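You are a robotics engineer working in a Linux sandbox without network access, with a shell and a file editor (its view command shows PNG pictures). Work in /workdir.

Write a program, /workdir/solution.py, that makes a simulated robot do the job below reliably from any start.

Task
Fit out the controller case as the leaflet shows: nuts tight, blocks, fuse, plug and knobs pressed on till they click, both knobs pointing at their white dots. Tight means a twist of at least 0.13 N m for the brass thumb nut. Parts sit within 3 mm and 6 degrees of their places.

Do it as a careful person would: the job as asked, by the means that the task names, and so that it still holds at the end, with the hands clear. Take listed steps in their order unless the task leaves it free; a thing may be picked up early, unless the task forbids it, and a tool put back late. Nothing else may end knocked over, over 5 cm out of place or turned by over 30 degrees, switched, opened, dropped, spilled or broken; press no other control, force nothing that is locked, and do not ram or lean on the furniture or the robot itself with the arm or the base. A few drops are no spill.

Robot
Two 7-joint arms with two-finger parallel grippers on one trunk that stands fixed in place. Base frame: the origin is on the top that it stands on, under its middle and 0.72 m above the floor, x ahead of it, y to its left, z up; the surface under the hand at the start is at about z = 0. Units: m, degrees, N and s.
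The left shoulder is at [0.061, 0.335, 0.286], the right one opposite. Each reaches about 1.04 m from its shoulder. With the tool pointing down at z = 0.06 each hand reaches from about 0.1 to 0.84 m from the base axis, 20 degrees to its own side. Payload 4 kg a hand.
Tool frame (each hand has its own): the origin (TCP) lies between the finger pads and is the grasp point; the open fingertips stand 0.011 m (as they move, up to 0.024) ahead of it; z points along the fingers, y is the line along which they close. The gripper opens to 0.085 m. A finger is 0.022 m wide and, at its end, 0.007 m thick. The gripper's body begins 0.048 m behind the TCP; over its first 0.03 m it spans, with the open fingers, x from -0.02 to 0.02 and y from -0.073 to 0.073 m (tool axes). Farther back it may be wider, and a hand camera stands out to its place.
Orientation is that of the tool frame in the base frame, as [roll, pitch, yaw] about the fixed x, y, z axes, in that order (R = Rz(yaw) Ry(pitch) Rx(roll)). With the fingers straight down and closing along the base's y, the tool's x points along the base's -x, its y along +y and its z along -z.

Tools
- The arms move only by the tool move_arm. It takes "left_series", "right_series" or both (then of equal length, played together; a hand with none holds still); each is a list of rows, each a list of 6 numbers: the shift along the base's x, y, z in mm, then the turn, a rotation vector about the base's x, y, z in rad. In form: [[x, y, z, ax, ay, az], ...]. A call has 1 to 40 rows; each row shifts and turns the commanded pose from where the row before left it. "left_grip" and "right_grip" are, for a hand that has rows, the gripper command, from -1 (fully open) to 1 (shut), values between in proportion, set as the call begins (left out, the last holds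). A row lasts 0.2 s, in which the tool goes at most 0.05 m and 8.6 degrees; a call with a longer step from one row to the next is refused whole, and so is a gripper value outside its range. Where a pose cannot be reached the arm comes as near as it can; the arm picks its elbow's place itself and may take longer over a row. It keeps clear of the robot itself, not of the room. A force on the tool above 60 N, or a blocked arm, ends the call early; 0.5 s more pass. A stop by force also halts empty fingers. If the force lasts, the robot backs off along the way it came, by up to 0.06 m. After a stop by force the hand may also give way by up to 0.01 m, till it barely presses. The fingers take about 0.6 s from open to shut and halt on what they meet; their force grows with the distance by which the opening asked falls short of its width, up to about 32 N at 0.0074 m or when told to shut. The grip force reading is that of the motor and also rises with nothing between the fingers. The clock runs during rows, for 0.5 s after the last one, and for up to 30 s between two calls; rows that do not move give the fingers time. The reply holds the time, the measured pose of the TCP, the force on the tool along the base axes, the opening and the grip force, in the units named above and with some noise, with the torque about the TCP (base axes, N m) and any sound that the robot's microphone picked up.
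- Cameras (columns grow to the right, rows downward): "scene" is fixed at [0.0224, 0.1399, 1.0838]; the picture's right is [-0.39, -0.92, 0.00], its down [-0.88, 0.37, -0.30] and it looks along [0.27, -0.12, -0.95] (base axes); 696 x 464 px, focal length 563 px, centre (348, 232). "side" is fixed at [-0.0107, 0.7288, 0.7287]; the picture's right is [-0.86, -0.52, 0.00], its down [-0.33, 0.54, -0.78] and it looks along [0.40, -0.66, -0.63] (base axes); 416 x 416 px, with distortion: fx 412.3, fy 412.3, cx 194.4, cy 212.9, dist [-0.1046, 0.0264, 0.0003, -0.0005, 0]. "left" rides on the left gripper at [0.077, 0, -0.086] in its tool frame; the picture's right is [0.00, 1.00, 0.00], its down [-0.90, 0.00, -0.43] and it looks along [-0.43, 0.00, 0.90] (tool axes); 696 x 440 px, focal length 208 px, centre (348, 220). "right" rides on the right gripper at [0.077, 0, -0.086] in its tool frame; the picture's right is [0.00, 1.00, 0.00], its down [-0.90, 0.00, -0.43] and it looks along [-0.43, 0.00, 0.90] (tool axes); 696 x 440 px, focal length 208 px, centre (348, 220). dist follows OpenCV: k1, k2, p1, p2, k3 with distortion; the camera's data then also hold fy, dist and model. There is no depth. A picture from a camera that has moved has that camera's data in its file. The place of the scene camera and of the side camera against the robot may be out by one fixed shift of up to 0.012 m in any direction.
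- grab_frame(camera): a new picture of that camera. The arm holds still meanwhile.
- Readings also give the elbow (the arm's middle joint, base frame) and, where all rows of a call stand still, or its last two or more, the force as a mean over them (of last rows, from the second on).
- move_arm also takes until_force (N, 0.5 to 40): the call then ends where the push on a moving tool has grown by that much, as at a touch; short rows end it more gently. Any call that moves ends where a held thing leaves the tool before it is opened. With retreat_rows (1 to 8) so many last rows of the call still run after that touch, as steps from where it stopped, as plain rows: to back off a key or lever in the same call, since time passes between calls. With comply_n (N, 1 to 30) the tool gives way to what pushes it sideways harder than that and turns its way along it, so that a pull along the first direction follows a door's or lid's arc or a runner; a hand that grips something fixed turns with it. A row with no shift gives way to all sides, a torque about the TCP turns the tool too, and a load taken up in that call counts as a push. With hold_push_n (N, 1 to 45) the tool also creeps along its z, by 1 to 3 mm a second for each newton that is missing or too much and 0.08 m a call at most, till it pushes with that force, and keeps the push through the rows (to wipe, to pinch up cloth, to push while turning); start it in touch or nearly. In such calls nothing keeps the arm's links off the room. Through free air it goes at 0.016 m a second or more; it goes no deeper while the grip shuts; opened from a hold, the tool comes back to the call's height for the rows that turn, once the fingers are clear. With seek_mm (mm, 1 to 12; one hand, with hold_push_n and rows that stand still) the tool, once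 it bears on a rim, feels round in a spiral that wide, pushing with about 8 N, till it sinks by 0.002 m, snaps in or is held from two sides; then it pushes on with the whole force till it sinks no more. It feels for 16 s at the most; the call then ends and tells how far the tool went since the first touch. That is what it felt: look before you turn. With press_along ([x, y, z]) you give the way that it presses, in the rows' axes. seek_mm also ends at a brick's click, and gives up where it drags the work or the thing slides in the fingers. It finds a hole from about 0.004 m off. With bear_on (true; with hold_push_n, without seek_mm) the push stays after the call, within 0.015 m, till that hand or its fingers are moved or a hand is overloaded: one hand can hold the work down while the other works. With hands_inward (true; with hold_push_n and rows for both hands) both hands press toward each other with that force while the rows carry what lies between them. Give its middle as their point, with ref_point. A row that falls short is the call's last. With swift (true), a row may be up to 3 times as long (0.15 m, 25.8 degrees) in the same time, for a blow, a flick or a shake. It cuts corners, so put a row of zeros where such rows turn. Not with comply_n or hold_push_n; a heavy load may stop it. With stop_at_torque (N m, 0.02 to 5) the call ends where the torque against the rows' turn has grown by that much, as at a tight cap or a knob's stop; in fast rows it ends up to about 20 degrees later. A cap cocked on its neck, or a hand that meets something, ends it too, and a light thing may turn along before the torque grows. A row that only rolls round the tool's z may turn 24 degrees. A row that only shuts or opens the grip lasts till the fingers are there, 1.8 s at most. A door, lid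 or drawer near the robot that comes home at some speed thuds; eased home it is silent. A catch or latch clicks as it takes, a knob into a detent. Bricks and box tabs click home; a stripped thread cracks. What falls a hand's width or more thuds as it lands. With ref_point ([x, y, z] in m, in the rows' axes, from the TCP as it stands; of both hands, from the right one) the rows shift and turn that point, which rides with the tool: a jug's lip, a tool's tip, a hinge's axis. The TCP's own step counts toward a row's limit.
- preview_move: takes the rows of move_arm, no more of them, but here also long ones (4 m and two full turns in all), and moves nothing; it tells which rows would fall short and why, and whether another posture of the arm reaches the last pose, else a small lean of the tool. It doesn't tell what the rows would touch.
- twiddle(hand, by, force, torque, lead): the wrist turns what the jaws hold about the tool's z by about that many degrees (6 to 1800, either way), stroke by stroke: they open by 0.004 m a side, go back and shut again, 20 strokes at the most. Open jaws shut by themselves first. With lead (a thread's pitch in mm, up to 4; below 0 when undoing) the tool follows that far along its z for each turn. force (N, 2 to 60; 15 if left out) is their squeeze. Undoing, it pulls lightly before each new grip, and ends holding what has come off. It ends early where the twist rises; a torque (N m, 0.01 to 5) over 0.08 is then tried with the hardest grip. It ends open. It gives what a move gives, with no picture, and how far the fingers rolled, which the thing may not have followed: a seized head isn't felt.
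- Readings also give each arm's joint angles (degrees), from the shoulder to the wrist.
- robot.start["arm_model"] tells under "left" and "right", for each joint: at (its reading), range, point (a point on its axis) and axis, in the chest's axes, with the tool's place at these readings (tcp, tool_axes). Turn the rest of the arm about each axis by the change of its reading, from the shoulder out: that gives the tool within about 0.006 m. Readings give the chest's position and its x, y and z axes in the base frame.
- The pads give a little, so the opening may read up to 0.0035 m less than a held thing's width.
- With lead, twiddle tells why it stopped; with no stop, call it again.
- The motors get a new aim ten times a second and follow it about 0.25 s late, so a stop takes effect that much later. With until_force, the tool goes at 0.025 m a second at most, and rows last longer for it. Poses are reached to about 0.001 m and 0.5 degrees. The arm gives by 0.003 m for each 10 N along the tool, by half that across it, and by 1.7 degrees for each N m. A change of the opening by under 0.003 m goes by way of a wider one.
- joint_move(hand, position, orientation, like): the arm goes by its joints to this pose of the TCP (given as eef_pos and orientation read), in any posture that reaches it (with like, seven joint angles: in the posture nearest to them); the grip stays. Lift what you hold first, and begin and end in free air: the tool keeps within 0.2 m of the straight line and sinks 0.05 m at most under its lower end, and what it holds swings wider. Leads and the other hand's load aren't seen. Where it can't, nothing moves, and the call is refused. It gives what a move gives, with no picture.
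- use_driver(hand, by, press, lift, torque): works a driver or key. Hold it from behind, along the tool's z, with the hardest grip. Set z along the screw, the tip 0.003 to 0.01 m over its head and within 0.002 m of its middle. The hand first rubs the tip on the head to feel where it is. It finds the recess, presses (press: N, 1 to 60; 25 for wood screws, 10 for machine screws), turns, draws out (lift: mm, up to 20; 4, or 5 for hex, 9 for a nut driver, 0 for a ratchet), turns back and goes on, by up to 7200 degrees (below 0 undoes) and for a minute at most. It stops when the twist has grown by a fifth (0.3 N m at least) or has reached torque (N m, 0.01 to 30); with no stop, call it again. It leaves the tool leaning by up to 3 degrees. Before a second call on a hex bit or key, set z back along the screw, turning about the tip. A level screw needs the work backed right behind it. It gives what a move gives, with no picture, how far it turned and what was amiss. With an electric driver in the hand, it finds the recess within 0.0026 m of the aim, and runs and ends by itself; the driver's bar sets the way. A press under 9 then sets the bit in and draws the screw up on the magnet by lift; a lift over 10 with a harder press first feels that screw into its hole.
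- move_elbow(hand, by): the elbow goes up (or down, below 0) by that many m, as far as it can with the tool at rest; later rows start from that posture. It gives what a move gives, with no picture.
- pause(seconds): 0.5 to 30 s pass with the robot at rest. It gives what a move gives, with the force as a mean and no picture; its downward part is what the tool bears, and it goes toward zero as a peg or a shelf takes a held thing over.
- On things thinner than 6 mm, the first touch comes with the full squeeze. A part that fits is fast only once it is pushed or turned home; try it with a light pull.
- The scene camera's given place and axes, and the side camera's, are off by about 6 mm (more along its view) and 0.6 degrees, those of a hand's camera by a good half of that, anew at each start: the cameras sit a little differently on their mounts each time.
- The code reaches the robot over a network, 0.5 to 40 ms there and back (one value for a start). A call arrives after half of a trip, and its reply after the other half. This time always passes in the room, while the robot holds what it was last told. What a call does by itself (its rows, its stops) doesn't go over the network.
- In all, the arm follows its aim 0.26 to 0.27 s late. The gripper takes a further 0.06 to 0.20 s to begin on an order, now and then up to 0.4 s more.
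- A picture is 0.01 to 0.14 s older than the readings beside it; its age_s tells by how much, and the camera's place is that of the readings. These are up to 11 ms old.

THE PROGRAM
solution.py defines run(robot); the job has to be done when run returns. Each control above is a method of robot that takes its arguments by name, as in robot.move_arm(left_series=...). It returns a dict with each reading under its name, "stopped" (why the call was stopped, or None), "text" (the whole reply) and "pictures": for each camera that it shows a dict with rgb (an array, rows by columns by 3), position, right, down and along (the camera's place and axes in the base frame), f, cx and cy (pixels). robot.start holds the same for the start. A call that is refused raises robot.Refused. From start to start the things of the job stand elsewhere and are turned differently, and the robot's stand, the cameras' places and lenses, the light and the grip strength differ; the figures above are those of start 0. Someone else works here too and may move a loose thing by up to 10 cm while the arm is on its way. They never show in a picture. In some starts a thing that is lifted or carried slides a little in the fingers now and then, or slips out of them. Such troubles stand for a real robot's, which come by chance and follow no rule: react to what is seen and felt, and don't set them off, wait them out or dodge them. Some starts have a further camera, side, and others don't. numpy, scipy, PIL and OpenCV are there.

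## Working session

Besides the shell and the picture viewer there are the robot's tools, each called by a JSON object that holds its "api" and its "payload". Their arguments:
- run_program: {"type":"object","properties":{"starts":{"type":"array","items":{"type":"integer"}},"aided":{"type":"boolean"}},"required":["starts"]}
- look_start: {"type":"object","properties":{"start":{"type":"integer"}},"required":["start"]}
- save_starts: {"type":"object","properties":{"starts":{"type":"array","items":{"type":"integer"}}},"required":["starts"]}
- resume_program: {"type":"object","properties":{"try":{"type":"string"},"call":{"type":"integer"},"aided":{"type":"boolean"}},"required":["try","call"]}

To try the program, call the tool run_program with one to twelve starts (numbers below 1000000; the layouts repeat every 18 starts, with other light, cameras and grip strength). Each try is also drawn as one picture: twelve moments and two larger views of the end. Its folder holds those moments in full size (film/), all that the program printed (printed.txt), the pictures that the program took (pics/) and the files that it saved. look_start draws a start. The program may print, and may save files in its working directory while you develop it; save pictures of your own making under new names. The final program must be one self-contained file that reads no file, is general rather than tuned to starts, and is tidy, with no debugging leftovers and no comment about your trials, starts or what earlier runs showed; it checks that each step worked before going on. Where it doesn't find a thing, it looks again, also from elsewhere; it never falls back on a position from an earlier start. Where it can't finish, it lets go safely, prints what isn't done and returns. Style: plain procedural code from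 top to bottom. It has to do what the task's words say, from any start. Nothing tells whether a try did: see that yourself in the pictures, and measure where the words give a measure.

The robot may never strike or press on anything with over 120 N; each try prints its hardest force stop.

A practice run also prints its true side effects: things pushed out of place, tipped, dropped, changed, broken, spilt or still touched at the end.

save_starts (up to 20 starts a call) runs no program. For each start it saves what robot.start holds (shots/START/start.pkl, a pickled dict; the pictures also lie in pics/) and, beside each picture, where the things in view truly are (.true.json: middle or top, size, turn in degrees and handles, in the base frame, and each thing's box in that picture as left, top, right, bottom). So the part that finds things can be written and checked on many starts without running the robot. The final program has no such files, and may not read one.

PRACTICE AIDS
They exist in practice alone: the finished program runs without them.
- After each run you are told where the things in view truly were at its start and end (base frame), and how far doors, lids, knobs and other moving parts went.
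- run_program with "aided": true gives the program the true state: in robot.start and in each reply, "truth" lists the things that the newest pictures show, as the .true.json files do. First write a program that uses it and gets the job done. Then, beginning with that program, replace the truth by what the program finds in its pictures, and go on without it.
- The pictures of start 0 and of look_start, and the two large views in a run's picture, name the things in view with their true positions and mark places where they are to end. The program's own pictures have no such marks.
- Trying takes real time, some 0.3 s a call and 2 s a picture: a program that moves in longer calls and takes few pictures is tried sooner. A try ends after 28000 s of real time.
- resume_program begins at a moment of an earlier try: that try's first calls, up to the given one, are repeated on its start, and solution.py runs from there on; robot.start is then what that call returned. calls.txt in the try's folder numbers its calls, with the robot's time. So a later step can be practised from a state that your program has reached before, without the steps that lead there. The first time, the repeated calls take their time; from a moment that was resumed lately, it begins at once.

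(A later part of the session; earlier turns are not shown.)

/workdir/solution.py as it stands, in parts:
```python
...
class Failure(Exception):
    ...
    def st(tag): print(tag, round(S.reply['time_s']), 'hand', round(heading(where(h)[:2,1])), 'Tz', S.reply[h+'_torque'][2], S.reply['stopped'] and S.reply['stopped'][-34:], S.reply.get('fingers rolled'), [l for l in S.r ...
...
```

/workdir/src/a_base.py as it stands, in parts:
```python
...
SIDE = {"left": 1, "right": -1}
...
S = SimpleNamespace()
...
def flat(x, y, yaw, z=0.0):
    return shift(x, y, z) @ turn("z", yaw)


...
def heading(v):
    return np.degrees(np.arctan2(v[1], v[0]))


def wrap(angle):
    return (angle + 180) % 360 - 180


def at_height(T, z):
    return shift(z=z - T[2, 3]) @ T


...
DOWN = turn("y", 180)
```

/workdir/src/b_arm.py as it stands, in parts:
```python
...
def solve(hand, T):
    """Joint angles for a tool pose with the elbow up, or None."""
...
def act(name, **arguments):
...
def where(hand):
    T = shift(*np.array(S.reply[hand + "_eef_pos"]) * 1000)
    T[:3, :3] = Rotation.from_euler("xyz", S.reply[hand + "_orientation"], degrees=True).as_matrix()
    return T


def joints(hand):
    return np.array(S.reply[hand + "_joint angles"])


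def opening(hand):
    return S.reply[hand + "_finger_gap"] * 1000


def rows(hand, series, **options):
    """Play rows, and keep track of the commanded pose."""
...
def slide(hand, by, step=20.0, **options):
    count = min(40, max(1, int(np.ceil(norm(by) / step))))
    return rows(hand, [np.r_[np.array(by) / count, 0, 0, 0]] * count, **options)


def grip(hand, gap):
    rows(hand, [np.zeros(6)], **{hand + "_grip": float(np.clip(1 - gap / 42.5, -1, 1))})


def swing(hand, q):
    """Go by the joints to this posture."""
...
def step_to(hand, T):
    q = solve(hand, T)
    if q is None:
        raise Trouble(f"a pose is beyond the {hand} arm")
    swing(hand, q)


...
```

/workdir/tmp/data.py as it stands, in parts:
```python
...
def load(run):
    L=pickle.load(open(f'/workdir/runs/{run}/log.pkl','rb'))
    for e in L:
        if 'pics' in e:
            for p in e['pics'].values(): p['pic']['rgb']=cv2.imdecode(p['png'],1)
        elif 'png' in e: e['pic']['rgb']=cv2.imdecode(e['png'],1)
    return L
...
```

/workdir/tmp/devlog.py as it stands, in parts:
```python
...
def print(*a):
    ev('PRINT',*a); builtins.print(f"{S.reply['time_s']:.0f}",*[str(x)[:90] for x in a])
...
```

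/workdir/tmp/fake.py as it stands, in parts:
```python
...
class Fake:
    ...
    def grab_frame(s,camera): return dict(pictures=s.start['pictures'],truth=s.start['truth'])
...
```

View /workdir/tmp/a.png

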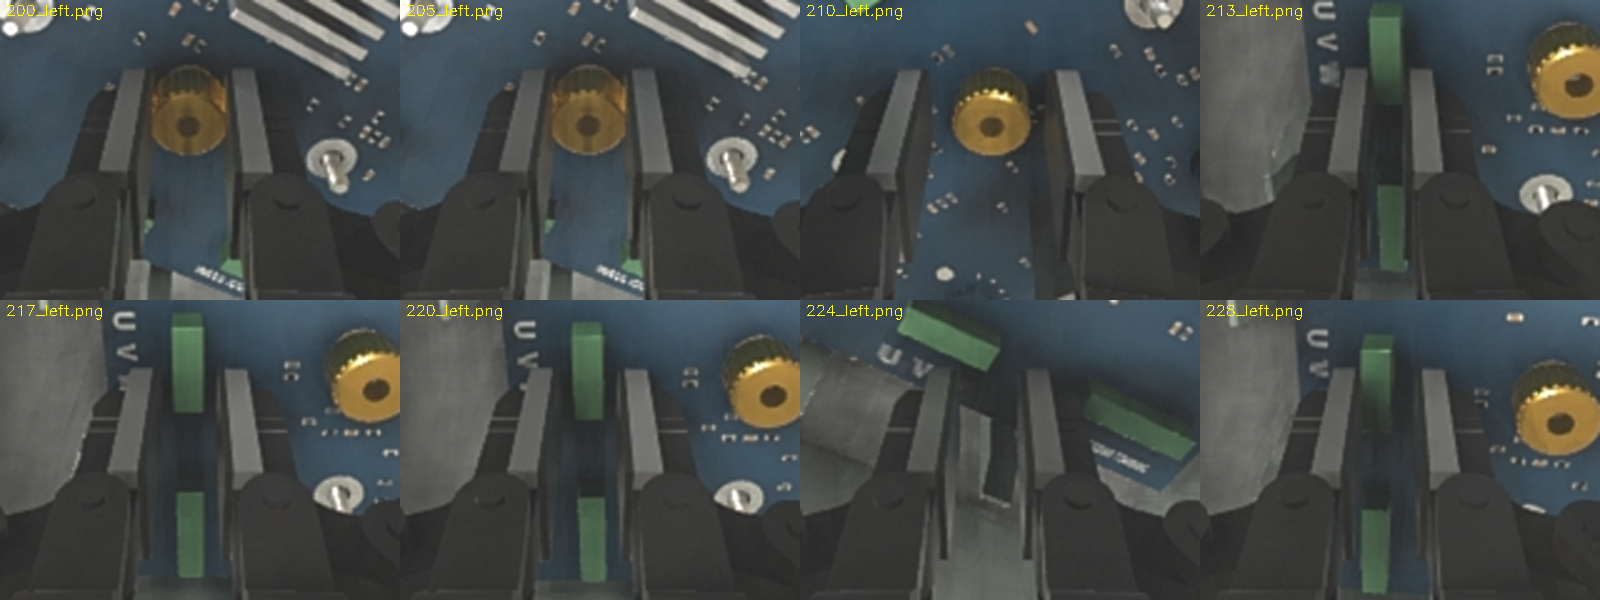

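```bash
cd /workdir; sed -n '174,192p' runs/023_start14/calls.txt | cut -c1-200; for n in 205 210 213 217 220 224 228 254; do python -c "
import json;d=json.load(open('runs/023_start14/pics/${n}_left.json'));print($n,d['position'],d['along'],d['right'])"; done; ls runs/023_start14 runs/023_start14/film
```

```text
174 446.3 s grab_frame
175 447.8 s move_arm
176 450.8 s joint_move
177 475.5 s twiddle
178 475.5 s grab_frame
179 489.2 s joint_move
180 490.6 s twiddle
181 490.6 s grab_frame
182 491.5 s joint_move
183 503.9 s twiddle
184 503.9 s grab_frame
185 504.9 s joint_move
186 518.0 s twiddle
187 518.0 s grab_frame
188 519.0 s joint_move
189 544.1 s twiddle
190 544.2 s grab_frame
191 547.7 s joint_move
192 548.4 s move_arm
205 [0.4311, 0.0494, 0.1489] [-0.3713, -0.2171, -0.9028] [0.5026, -0.8645, 0.0012]
210 [0.3007, 0.053, 0.1488] [0.3572, -0.2374, -0.9034] [0.5557, 0.8314, 0.0013]
213 [0.3334, 0.0741, 0.1446] [-0.0718, -0.4361, -0.897] [0.9974, -0.025, -0.0676]
217 [0.3249, 0.0767, 0.1456] [-0.0041, -0.4335, -0.9012] [0.9999, -0.0098, 0.0002]
220 [0.3262, 0.0786, 0.1471] [-0.0114, -0.4284, -0.9035] [0.9997, -0.0205, -0.0028]
224 [0.3816, 0.0344, 0.1454] [-0.3986, -0.2332, -0.887] [0.485, -0.8745, 0.012]
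228 [0.3315, 0.0807, 0.1453] [-0.0611, -0.4245, -0.9034] [0.997, 0.0174, -0.0756]
254 [0.3339, 0.0812, 0.1485] [0.1746, -0.3969, -0.9012] [0.914, 0.4055, -0.0015]
runs/023_start14:
calls.txt
film
film.png
pics
printed.txt
solution.py

runs/023_start14/film:
00_286s.png
01_367s.png
02_388s.png
03_388s.png
04_409s.png
05_431s.png
06_475s.png
07_504s.png
08_544s.png
09_544s.png
10_573s.png
11_584s.png
```

View /workdir/runs/023_start14/film.png

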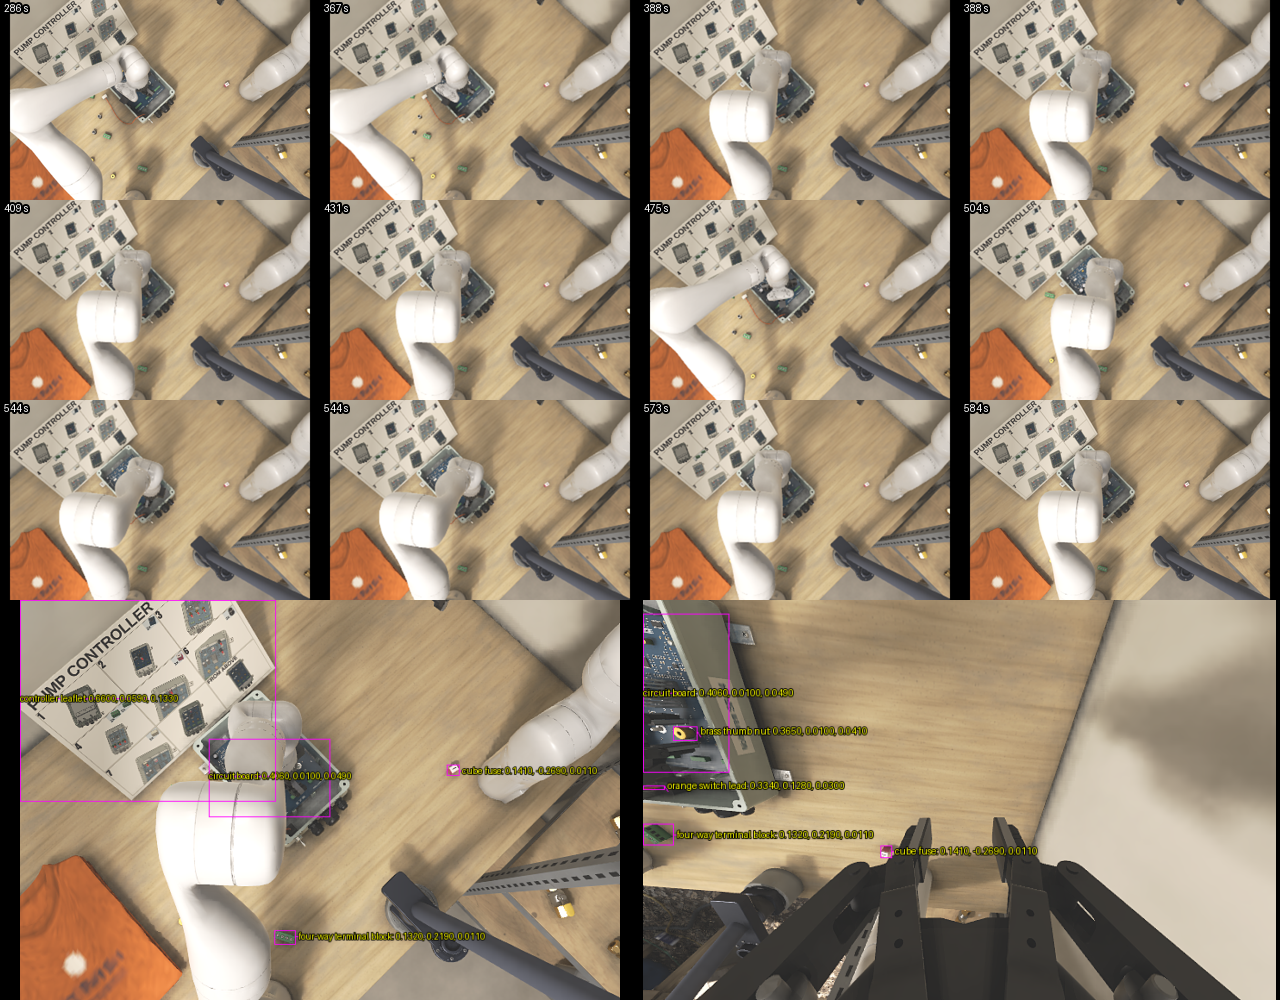

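```bash
cd /workdir
cat src/a_base.py src/b_arm.py > solution.py; cat >> solution.py <<'E'

def run(robot):
    vars(S).update(robot=robot, reply=robot.start, clicked=False, working='left', held=None)
    S.aim = {hand: where(hand) for hand in SIDE}; h='left'
    def yaw():
        t=robot.grab_frame(camera=h)['truth']; t=t['things'] if isinstance(t,dict) else t
        return [x['yaw'] for x in t if 'nut' in x['name'] and x['centre'][2]>0.03]
    def hd(): return heading(where(h)[:2,1])
    slide(h,(0,0,80)); T=flat(365,10,90,140)@DOWN; step_to(h,T); print(joints(h)); step_to(h,at_height(T,80)); slide(h,(0,0,-17.5),step=4)
    def back(): grip(h,28); step_to(h,at_height(T,Z))
    for Z,rate in ((62.5,4),(62.5,1.5),(62.5,12),(60,4),(66,4)):
        o=[]; back()
        for lim in (0.13,0.16,0.19,0.22,0.26,0.3):
            a=hd(); st=rows(h,[np.zeros(6)]*6+[[0,0,0,0,0,-np.radians(rate)]]*int(48/rate),stop_at_torque=lim,left_grip=1)
            o.append((lim,bool(st),round(wrap(a-hd())),S.reply[h+'_torque'][2])); back()
            if not st: break
        print(Z,rate,o,yaw())
    Z=62.5; back(); grip(h,0); o=[]
    for i in range(24):
        rows(h,[[0,0,0,0,0,-np.radians(3)]]); o.append((S.reply[h+'_torque'][2],round(opening(h),1)))
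    print([a for a,b in o],[b for a,b in o],yaw()); back()
    for f,tq in ((15,0.18),(40,0.18),(40,0.25),(60,0.35)):
        act('twiddle',hand=h,by=150,lead=0.8,torque=tq,force=f); print(f,tq,S.reply['stopped'],S.reply['fingers rolled'],joints(h).round(),yaw()); back()
    o=[]
    for lim in (0.1,0.13,0.16,0.19,0.22,0.3):
        a=hd(); st=rows(h,[np.zeros(6)]*6+[[0,0,0,0,0,np.radians(4)]]*8,stop_at_torque=lim,left_grip=1); o.append((lim,bool(st),round(wrap(a-hd())),yaw())); back()
    print('undo',o)
E
```

```text
(no output)
```

{"api": "resume_program", "payload": {"try": "021_start14", "call": 122, "aided": true}}

```text
start 14: the program ran to its end; ended at 661 s after 143 calls; force stops 0; side effects: none; picture: runs/024_start14/film.png
truly, at the start (base frame, m): circuit board middle [0.353, -0.23, 0.018], turned 99.0 degrees; brass thumb nut middle [0.19, 0.324, 0.008], turned -27.0 degrees; brass thumb nut middle [0.294, 0.346, 0.008], turned 168.0 degrees; brass thumb nut middle [0.396, 0.307, 0.008], turned 15.0 degrees; four-way terminal block middle [0.132, 0.219, 0.011], turned 30.0 degrees; three-way terminal block middle [0.323, 0.238, 0.011], turned -154.0 degrees; four-way terminal block middle [0.501, 0.179, 0.011], turned -149.0 degrees; pointer knob middle [0.406, 0.207, 0.01], turned -9.0 degrees; pointer knob middle [0.372, 0.265, 0.01], turned -140.0 degrees; cube fuse middle [0.141, -0.269, 0.011], turned -103.0 degrees; switch plug middle [0.454, 0.137, 0.009], turned -97.0 degrees; orange switch lead middle [0.334, 0.128, 0.03]; folded orange t-shirt middle [0.398, 0.548, 0.029], turned -89.0 degrees; folded orange t-shirt middle [0.405, 0.551, 0.009], turned -91.0 degrees; controller leaflet middle [0.66, 0.059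, 0.133], turned -88.0 degrees
truly, at the end (base frame, m): circuit board middle [0.405, 0.01, 0.049], turned -90.0 degrees; brass thumb nut middle [0.19, 0.324, 0.008], turned -27.0 degrees; brass thumb nut middle [0.294, 0.346, 0.008], turned 168.0 degrees; brass thumb nut middle [0.365, 0.01, 0.041], turned -166.0 degrees; four-way terminal block middle [0.132, 0.219, 0.011], turned 30.0 degrees; three-way terminal block middle [0.323, 0.238, 0.011], turned -154.0 degrees; four-way terminal block middle [0.501, 0.179, 0.011], turned -149.0 degrees; pointer knob middle [0.406, 0.207, 0.01], turned -9.0 degrees; pointer knob middle [0.372, 0.265, 0.01], turned -140.0 degrees; cube fuse middle [0.141, -0.269, 0.011], turned -103.0 degrees; switch plug middle [0.454, 0.137, 0.009], turned -97.0 degrees; orange switch lead middle [0.334, 0.128, 0.03]; controller leaflet middle [0.66, 0.059, 0.133], turned -88.0 degrees
[ 43.9  29.2  -3.2 101.3   1.8  49.8  42.2]
62.5 4 [(0.13, True, 19, -0.09), (0.16, True, 22, -0.04), (0.19, True, 24, 0.0), (0.22, False, 48, 0.01)] [-155.0]
62.5 1.5 [(0.13, True, 1, 0.02), (0.16, True, 24, -0.01), (0.19, False, 48, 0.01)] [-157.0]
62.5 12 [(0.13, True, 1, -0.06), (0.16, True, 25, -0.02), (0.19, True, 28, 0.01), (0.22, False, 48, -0.01)] [-158.0]
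60 4 [(0.13, True, 0, -0.03), (0.16, True, 26, -0.06), (0.19, False, 48, 0.04)] [-159.0]
66 4 [(0.13, True, 0, -0.03), (0.16, True, 1, 0.01), (0.19, True, 29, 0.03), (0.22, False, 48, 0.08)] [-161.0]
[0.14, 0.14, 0.05, 0.1, 0.0, 0.04, 0.01, 0.07, 0.04, 0.12, 0.13, 0.03, 0.11, 0.08, 0.09, 0.04, 0.05, 0.03, 0.04, 0.11, 0.15, 0.11, 0.06, 0.13] [17.5, 18.0, 18.0, 18.0, 18.0, 18.0, 17.8, 17.8, 17.2, 17.6, 17.6, 17.9, 17.9, 17.9, 17.9, 17.9, 17.9, 17.9, 17.1, 17.4, 17.4, 18.0, 18.0, 18.0] [-163.0]
15 0.18 None 150.0 [ 14.  50. -53. 105.  51.  52. 149.] [-164.0]
40 0.18 the grip shut on nothing 0.0 [ 46.  37.  -4. 107.  -0.  38.  42.] [-169.0]
40 0.25 the twist at the wrist rose to the torque asked for 57.0 [ 37.  37. -21. 110.  19.  35.  79.] [-169.0]
60 0.35 the twist at the wrist rose to the torque asked for 48.0 [ 42.  35. -12. 112.  11.  33.  57.] [-169.0]
undo [(0.1, True, -29, [-169.0]), (0.13, True, -1, [-168.0]), (0.16, True, -1, [-168.0]), (0.19, False, -32, [-168.0]), (0.22, False, -32, [-167.0]), (0.3, False, -31, [-166.0])]
```

```bash
cd /workdir; cat src/a_base.py src/b_arm.py > solution.py; cat >> solution.py <<'E'

def roll(hand, angle, step, **options):
    count = int(np.ceil(abs(angle) / step))
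    return rows(hand, [np.r_[0, 0, 0, S.aim[hand][:3, 2] * np.radians(angle / count)]] * count, **options)
def run(robot):
    vars(S).update(robot=robot, reply=robot.start, clicked=False, working='left', held=None)
    S.aim = {hand: where(hand) for hand in SIDE}; h='left'
    def yaw():
        t=robot.grab_frame(camera=h)['truth']; t=t['things'] if isinstance(t,dict) else t
        return [int(x['yaw']) for x in t if 'nut' in x['name'] and x['centre'][2]>0.03][0]
    def tz(): return S.reply[h+'_torque'][2]
    def again():
        grip(h,25); roll(h,-150-joints(h)[6],22); slide(h,np.array([365.3,10,63])-S.aim[h][:3,3]); grip(h,0)
    for k in range(4):
        again(); a=where(h)[:3,3]; st=roll(h,300,22,stop_at_torque=0.1); print(round(S.reply['time_s']),a.round(1),where(h)[:3,3].round(1),joints(h).round(),tz(),st and st[:40],S.reply[h+'_ft_force'],yaw())
    for k in range(3):
        again(); st=roll(h,300,8,stop_at_torque=0.05); print(round(S.reply['time_s']),joints(h).round()[6],tz(),st and st[:40],yaw())
        if st: break
    o=[]
    for i in range(36):
        roll(h,3,3); o.append((tz(),yaw()) if i%3==0 else tz())
    print(o); grip(h,25); print([(act('pause',seconds=.5),tz())[1] for _ in range(8)])
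    for rate in (22,22,2,2):
        again(); roll(h,300 if rate>5 else 80,rate); print(rate,tz(),yaw(),S.reply[h+'_ft_force'])
    grip(h,25)
E
```

```text
(no output)
```

{"api": "resume_program", "payload": {"try": "021_start14", "call": 120, "aided": true}}

```text
start 14: the program ran to its end; ended at 399 s after 124 calls; force stops 0; side effects: none; picture: runs/025_start14/film.png
truly, at the start (base frame, m): circuit board middle [0.353, -0.23, 0.018], turned 99.0 degrees; brass thumb nut middle [0.19, 0.324, 0.008], turned -27.0 degrees; brass thumb nut middle [0.294, 0.346, 0.008], turned 168.0 degrees; brass thumb nut middle [0.396, 0.307, 0.008], turned 15.0 degrees; four-way terminal block middle [0.132, 0.219, 0.011], turned 30.0 degrees; three-way terminal block middle [0.323, 0.238, 0.011], turned -154.0 degrees; four-way terminal block middle [0.501, 0.179, 0.011], turned -149.0 degrees; pointer knob middle [0.406, 0.207, 0.01], turned -9.0 degrees; pointer knob middle [0.372, 0.265, 0.01], turned -140.0 degrees; cube fuse middle [0.141, -0.269, 0.011], turned -103.0 degrees; switch plug middle [0.454, 0.137, 0.009], turned -97.0 degrees; orange switch lead middle [0.334, 0.128, 0.03]; folded orange t-shirt middle [0.398, 0.548, 0.029], turned -89.0 degrees; folded orange t-shirt middle [0.405, 0.551, 0.009], turned -91.0 degrees; controller leaflet middle [0.66, 0.059, 0.133], turned -88.0 degrees
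truly, at the end (base frame, m): circuit board middle [0.405, 0.01, 0.049], turned -90.0 degrees; brass thumb nut middle [0.19, 0.324, 0.008], turned -27.0 degrees; brass thumb nut middle [0.294, 0.346, 0.008], turned 168.0 degrees; brass thumb nut middle [0.365, 0.01, 0.041], turned -159.0 degrees; four-way terminal block middle [0.132, 0.219, 0.011], turned 30.0 degrees; three-way terminal block middle [0.323, 0.238, 0.011], turned -154.0 degrees; four-way terminal block middle [0.501, 0.179, 0.011], turned -149.0 degrees; pointer knob middle [0.406, 0.207, 0.01], turned -9.0 degrees; pointer knob middle [0.372, 0.265, 0.01], turned -140.0 degrees; cube fuse middle [0.141, -0.269, 0.011], turned -103.0 degrees; switch plug middle [0.454, 0.137, 0.009], turned -97.0 degrees; orange switch lead middle [0.334, 0.128, 0.03]; controller leaflet middle [0.66, 0.059, 0.133], turned -88.0 degrees
227 [365.2  10.5  62.2] [365.   10.2  61.6] [ 11.  54. -59. 105.  56.  56. 105.] 0.04 None [-4.0, -0.1, -3.4] -34
239 [364.7   9.8  63.2] [365.    9.8  62.8] [  6.  63. -73. 104.  67.  69. 141.] -0.02 None [-0.7, 1.2, 0.1] 27
251 [364.6   9.6  63.4] [365.    9.7  63.4] [  6.  66. -76. 105.  69.  72. 149.] 0.0 None [-2.8, 1.2, -0.3] 92
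263 [364.6   9.7  63.3] [365.1   9.7  63.1] [  5.  69. -80. 104.  72.  76. 148.] 0.03 None [-2.9, 2.4, -0.2] 152
279 172.0 0.05 None -149
296 167.0 0.01 None -91
305 -41.0 -0.03 stopped in row 6 (left hand): the torque -119
[(0.05, -121), 0.0, 0.07, (-0.02, -128), 0.02, 0.06, (0.08, -136), 0.12, 0.09, (0.08, -142), 0.11, 0.09, (0.15, -148), 0.15, 0.11, (0.07, -151), 0.12, -0.01, (0.06, -151), -0.05, 0.01, (0.1, -151), 0.1, 0.1, (0.11, -152), 0.12, 0.1, (0.11, -153), 0.03, 0.0, (-0.04, -153), 0.02, -0.01, (0.12, -153), 0.15, 0.08]
[0.01, 0.0, 0.01, 0.02, -0.01, 0.0, -0.02, -0.02]
22 0.08 -155 [-3.0, 2.4, 2.2]
22 0.14 -156 [-0.3, 1.7, 2.4]
2 0.11 -158 [2.1, 4.0, -0.4]
2 0.01 -159 [-2.9, 2.0, -0.4]
```

```bash
cd /workdir
cat src/a_base.py src/b_arm.py > solution.py; cat >> solution.py <<'E'

def roll(hand, angle, step, **options):
    count = int(np.ceil(abs(angle) / step))
    return rows(hand, [np.r_[0, 0, 0, S.aim[hand][:3, 2] * np.radians(angle / count)]] * count, **options)
def run(robot):
    vars(S).update(robot=robot, reply=robot.start, clicked=False, working='right', held=None)
    S.aim = {hand: where(hand) for hand in SIDE}; h='right'
    for lim,rate in ((100,22),(130,22),(130,14),(130,8),(150,14),(150,8)):
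        q=solve(h,flat(365,10,90,140)@DOWN); q[6]=0; swing(h,q); o=[]; t=S.reply['time_s']
        for k in range(4):
            roll(h,(lim if k%2 else -lim)+joints(h)[6],rate); o.append(joints(h)[[2,6]].round().astype(int).tolist())
        print(lim,rate,o,round(S.reply['time_s']-t))
E
```

```text
(no output)
```

{"api": "run_program", "payload": {"starts": [14], "aided": true}}

```text
start 14: the program ran to its end; ended at 131 s after 30 calls; force stops 0; side effects: none; picture: runs/026_start14/film.png
truly, at the start (base frame, m): circuit board middle [0.353, -0.23, 0.018], turned 99.0 degrees; brass thumb nut middle [0.19, 0.324, 0.008], turned -27.0 degrees; brass thumb nut middle [0.294, 0.346, 0.008], turned 168.0 degrees; brass thumb nut middle [0.396, 0.307, 0.008], turned 15.0 degrees; four-way terminal block middle [0.132, 0.219, 0.011], turned 30.0 degrees; three-way terminal block middle [0.323, 0.238, 0.011], turned -154.0 degrees; four-way terminal block middle [0.501, 0.179, 0.011], turned -149.0 degrees; pointer knob middle [0.406, 0.207, 0.01], turned -9.0 degrees; pointer knob middle [0.372, 0.265, 0.01], turned -140.0 degrees; cube fuse middle [0.141, -0.269, 0.011], turned -103.0 degrees; switch plug middle [0.454, 0.137, 0.009], turned -97.0 degrees; orange switch lead middle [0.334, 0.128, 0.03]; folded orange t-shirt middle [0.398, 0.548, 0.029], turned -89.0 degrees; folded orange t-shirt middle [0.405, 0.551, 0.009], turned -91.0 degrees; controller leaflet middle [0.66, 0.059, 0.133], turned -88.0 degrees
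truly, at the end (base frame, m): circuit board middle [0.353, -0.23, 0.018], turned 99.0 degrees; brass thumb nut middle [0.19, 0.324, 0.008], turned -27.0 degrees; brass thumb nut middle [0.294, 0.346, 0.008], turned 168.0 degrees; brass thumb nut middle [0.396, 0.307, 0.008], turned 15.0 degrees; four-way terminal block middle [0.132, 0.219, 0.011], turned 30.0 degrees; three-way terminal block middle [0.323, 0.238, 0.011], turned -154.0 degrees; four-way terminal block middle [0.501, 0.179, 0.011], turned -149.0 degrees; pointer knob middle [0.406, 0.207, 0.01], turned -9.0 degrees; pointer knob middle [0.372, 0.265, 0.01], turned -140.0 degrees; cube fuse middle [0.141, -0.269, 0.011], turned -103.0 degrees; switch plug middle [0.454, 0.137, 0.009], turned -97.0 degrees; orange switch lead middle [0.334, 0.128, 0.03]; controller leaflet middle [0.66, 0.059, 0.133], turned -88.0 degrees; folded orange t-shirt middle [0.398, 0.548, 0.029], turned -89.0 degrees; folded orange t-shirt middle [0.405, 0.551, 0.009], turned -91.0 degrees
100 22 [[-70, 55], [45, -28], [-57, 37], [45, -37]] 9
130 22 [[-72, 84], [71, -41], [-62, 47], [67, -50]] 11
130 14 [[-35, 108], [29, -91], [-32, 93], [30, -93]] 15
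130 8 [[-35, 108], [29, -91], [-31, 94], [30, -94]] 23
150 14 [[-41, 126], [34, -105], [-34, 109], [35, -108]] 17
150 8 [[-41, 125], [32, -105], [-35, 109], [34, -108]] 26
```

```bash
cd /workdir; ls; wc -l src/*.py solution.py; cat tmp/build.sh; cat tmp/f.sh; cat tmp/devlog.py
```

```text
__pycache__
lib0.py
pics
runs
shots
solution.py
src
start0
t1.py
t2.py
t3.py
t4.py
t5.py
t6.py
t7.py
t8.py
t9.py
tmp
vis0.py
   115 src/a_base.py
   268 src/b_arm.py
    69 src/c_look.py
   125 src/c_see.py
   218 src/d_shape.py
   171 src/d_think.py
    83 src/d_where.py
   438 src/e_job.py
    28 src/f_main.py
  1515 solution.py
  3030 total
cd /workdir; cat src/a_base.py src/b_arm.py src/c_look.py src/c_see.py src/d_shape.py src/d_think.py src/d_where.py src/e_job.py src/f_main.py > solution.py
[ "$1" = dev ] && cat tmp/devlog.py >> solution.py
python -c "exec(open('/workdir/solution.py').read())"
f () 
{ 
    awk -v a=$2 -v b=$3 '$1>=a && $1<=b' runs/$1/ev.txt | sed -E "s/; the commanded pose is now the measured one//; s/; the commanded pose.*\[\] \[/ [/; s/stopped in row/row/; s/\((left|right) hand\)//; s/move_arm//; s/'//g; s/ +/ /g; s/the force on the tool changed by as much as was asked/touch/; s/it sank and bears again, or is held from two sides/sank/;s/; the commanded pose is now t//" | cut -c1-170;
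    echo
}


# ---- dev logging
import pickle,time,sys,traceback,builtins
KIND={'circuit board':'board','brass thumb nut':'nut','four-way terminal block':'block4','three-way terminal block':'block3','pointer knob':'knob','cube fuse':'fuse','switch plug':'plug'}
LOG=[];EV=[]
def ev(*a):
    EV.append(f"{S.reply['time_s']:.0f} "+' '.join(str(np.round(x,2).tolist()) if isinstance(x,(float,np.ndarray,np.floating)) else str(x) for x in a))
def print(*a):
    ev('PRINT',*a); builtins.print(f"{S.reply['time_s']:.0f}",*[str(x)[:90] for x in a])
_act=act
def act(name,**k):
    st=_act(name,**k); h=k.get('hand') or ('left' if 'left_series' in k else 'right')
    heard=[l for l in S.reply['text'].splitlines() if l.startswith('heard')]
    if st or heard or name=='twiddle' or 'hold_push_n' in k:
        ev('   ',name,{a:b for a,b in k.items() if 'series' not in a and a not in('position','orientation','like','hand','ref_point')},'->',str(st)[:60],heard,where(h)[:3,3].round(1),'F',np.array(S.reply[h+'_ft_force']),'gap',round(opening(h),1))
    return st
def tlist(t): return [] if t is None else t['things'] if isinstance(t,dict) else t
def take_picture(hand):
    act('pause',seconds=0.5); r=S.robot.grab_frame(camera=hand); p=r['pictures'][hand]
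    f=sys._getframe(1); names=[]
    while f: names.append(f.f_code.co_name); f=f.f_back
    tag=next((n for n in names if n in('case_views','survey','inspect','confirm','check_hold','check_seat','set_pointer','find_case')),'?')
    LOG.append(dict(tag={'case_views':'cal'}.get(tag,tag),t=S.reply['time_s'],cam=hand,pic={k:v for k,v in p.items() if k!='rgb'},truth=r.get('truth'),
        read={k:v for k,v in S.reply.items() if k not in('pictures','text','truth','arm_model')},held=None if S.held is None else (S.held.kind,S.held.grasp.copy(),S.held.gap),
        things=[(t.kind,t.T.copy(),t.quality) for t in S.things],fitted=[(t.kind,t.T.copy()) for t in S.fitted],lead=S.lead.copy()))
    with open('pics.pkl','ab') as fh: pickle.dump(cv2.imencode('.png',p['rgb'])[1],fh)
    return view_of(p,hand)
def vs(t):
    c=[x for e in LOG[-3:] for x in tlist(e.get('truth')) if KIND.get(x['name'])==t.kind][::-1]
    s=f"{t.kind}{t.T[:3,3].round().astype(int).tolist()} y{heading(t.T[:2,0]):.0f} t{np.degrees(np.arccos(np.clip(t.T[2,2],-1,1))):.0f} q{t.quality:.2f}"
    if not c: return s
    p=apply(t.T,(-12*(t.kind=='board'),0,0)); x=min(c,key=lambda x:norm(np.array(x['centre'])*1000-p))
    d=p-np.array(x['centre'])*1000; dy=wrap(heading(t.T[:2,0])-x['yaw']-90)
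    if t.kind in('block4','block3','fuse'): dy=wrap(2*dy)/2
    return s+f" (err {d.round(1).tolist()} {0 if t.kind=='nut' else dy:.0f} tilt {x['tilt']:.0f})"
_inspect=inspect
def inspect(p,kind):
    n=len(LOG); old=list(S.things); t=_inspect(p,kind)
    for e in LOG[n:]: e['group']=n; e['target']=p.copy(); e['tag']='side '+kind
    ev('inspect',kind,p.round(),f'#{n}+{len(LOG)-n}','->',t and vs(t),'| others:',[vs(o) for o in S.things if o is not t and not any(o is x for x in old) and ('err' not in vs(o) or o.quality<1)]); return t
_polish=polish
def polish(*a,**k):
    S.last=_polish(*a,**k); return S.last
def wrapped(name):
    f=globals()[name]
    def g(*a):
        t=[x for x in a if hasattr(x,'kind')][0]; T0=t.T if S.held is None else where(S.working)@t.grasp
        if name=='check_seat': T0=a[1]
        try: return f(*a)
        finally:
            F=where(S.working) if name=='check_hold' else np.eye(4); x=''
            if name=='check_hold': x=f"pitch {Rotation.from_matrix((inv(F)@S.last.T@inv(T0)@F)[:3,:3]).as_rotvec(degrees=True)[1]:.1f} believed "+vs(SimpleNamespace(kind=t.kind,T=F@t.grasp,quality=0)).split('(')[-1]
            if name=='confirm' and t.kind=='knob': x='final '+vs(t).split('(')[-1]
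            ev(name,f'#{len(LOG)-1}',S.working,f'lean {lean_of(where(S.working)):.0f}',vs(S.last),'moved',(F[:3,:3].T@(S.last.T-T0)[:3,3]).round(1),x)
    globals()[name]=g
for _n in('confirm','check_hold','check_seat'): wrapped(_n)
_pointing=pointing
def pointing(T,view):
    r=_pointing(T,view); ev('pointing',vs(SimpleNamespace(kind='knob',T=r[0],quality=r[1]))); return r
_survey=survey
def survey(spots,views):
    if 'case' not in LOG[0]: LOG[0].update(case=S.case,mount=dict(S.mount),hands=S.hands,rest=S.rest,wood=S.wood); ev('case',S.case[:2,3],heading(S.case[:2,0]),S.hands)
    _survey(spots,views); LOG[0]['leaflet']=S.leaflet; ev('survey',len(views),'leaflet',None if S.leaflet is None else S.leaflet[:2,3].round())
_staging=staging_plan
def staging_plan(thing,seats):
    r=_staging(thing,seats); ev('staging',r and (round(r[0]),r[1].hand,round(lean_of(r[1].take)),r[2][:3,3].round().tolist(),round(r[2][2,2],1))); return r
_tw=twist_withstood
def twist_withstood(hand):
    r=_tw(hand); ev('twist',r,S.reply[hand+'_grip_force'],joints(hand).round()); return r
_fitting=fit
def fit(kind,seat):
    ev('== fit',kind); open('ev.txt','w').write('\n'.join(EV)); _fitting(kind,seat)
_run=run
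def run(robot):
    t0=time.time(); LOG.append(dict(tag='start',truth=robot.start.get('truth'),pics={n:dict(pic={k:v for k,v in p.items() if k!='rgb'},png=cv2.imencode('.png',p['rgb'])[1]) for n,p in robot.start['pictures'].items()},read={k:v for k,v in robot.start.items() if k not in('pictures','text','truth','arm_model')}))
    try: _run(robot)
    except Exception: EV.append(traceback.format_exc()); builtins.print(traceback.format_exc()[-400:])
    finally:
        pickle.dump(LOG,open('log.pkl','wb')); open('ev.txt','w').write('\n'.join(EV)); builtins.print('wall',round(time.time()-t0),'MB',__import__('resource').getrusage(0).ru_maxrss//1024)
```

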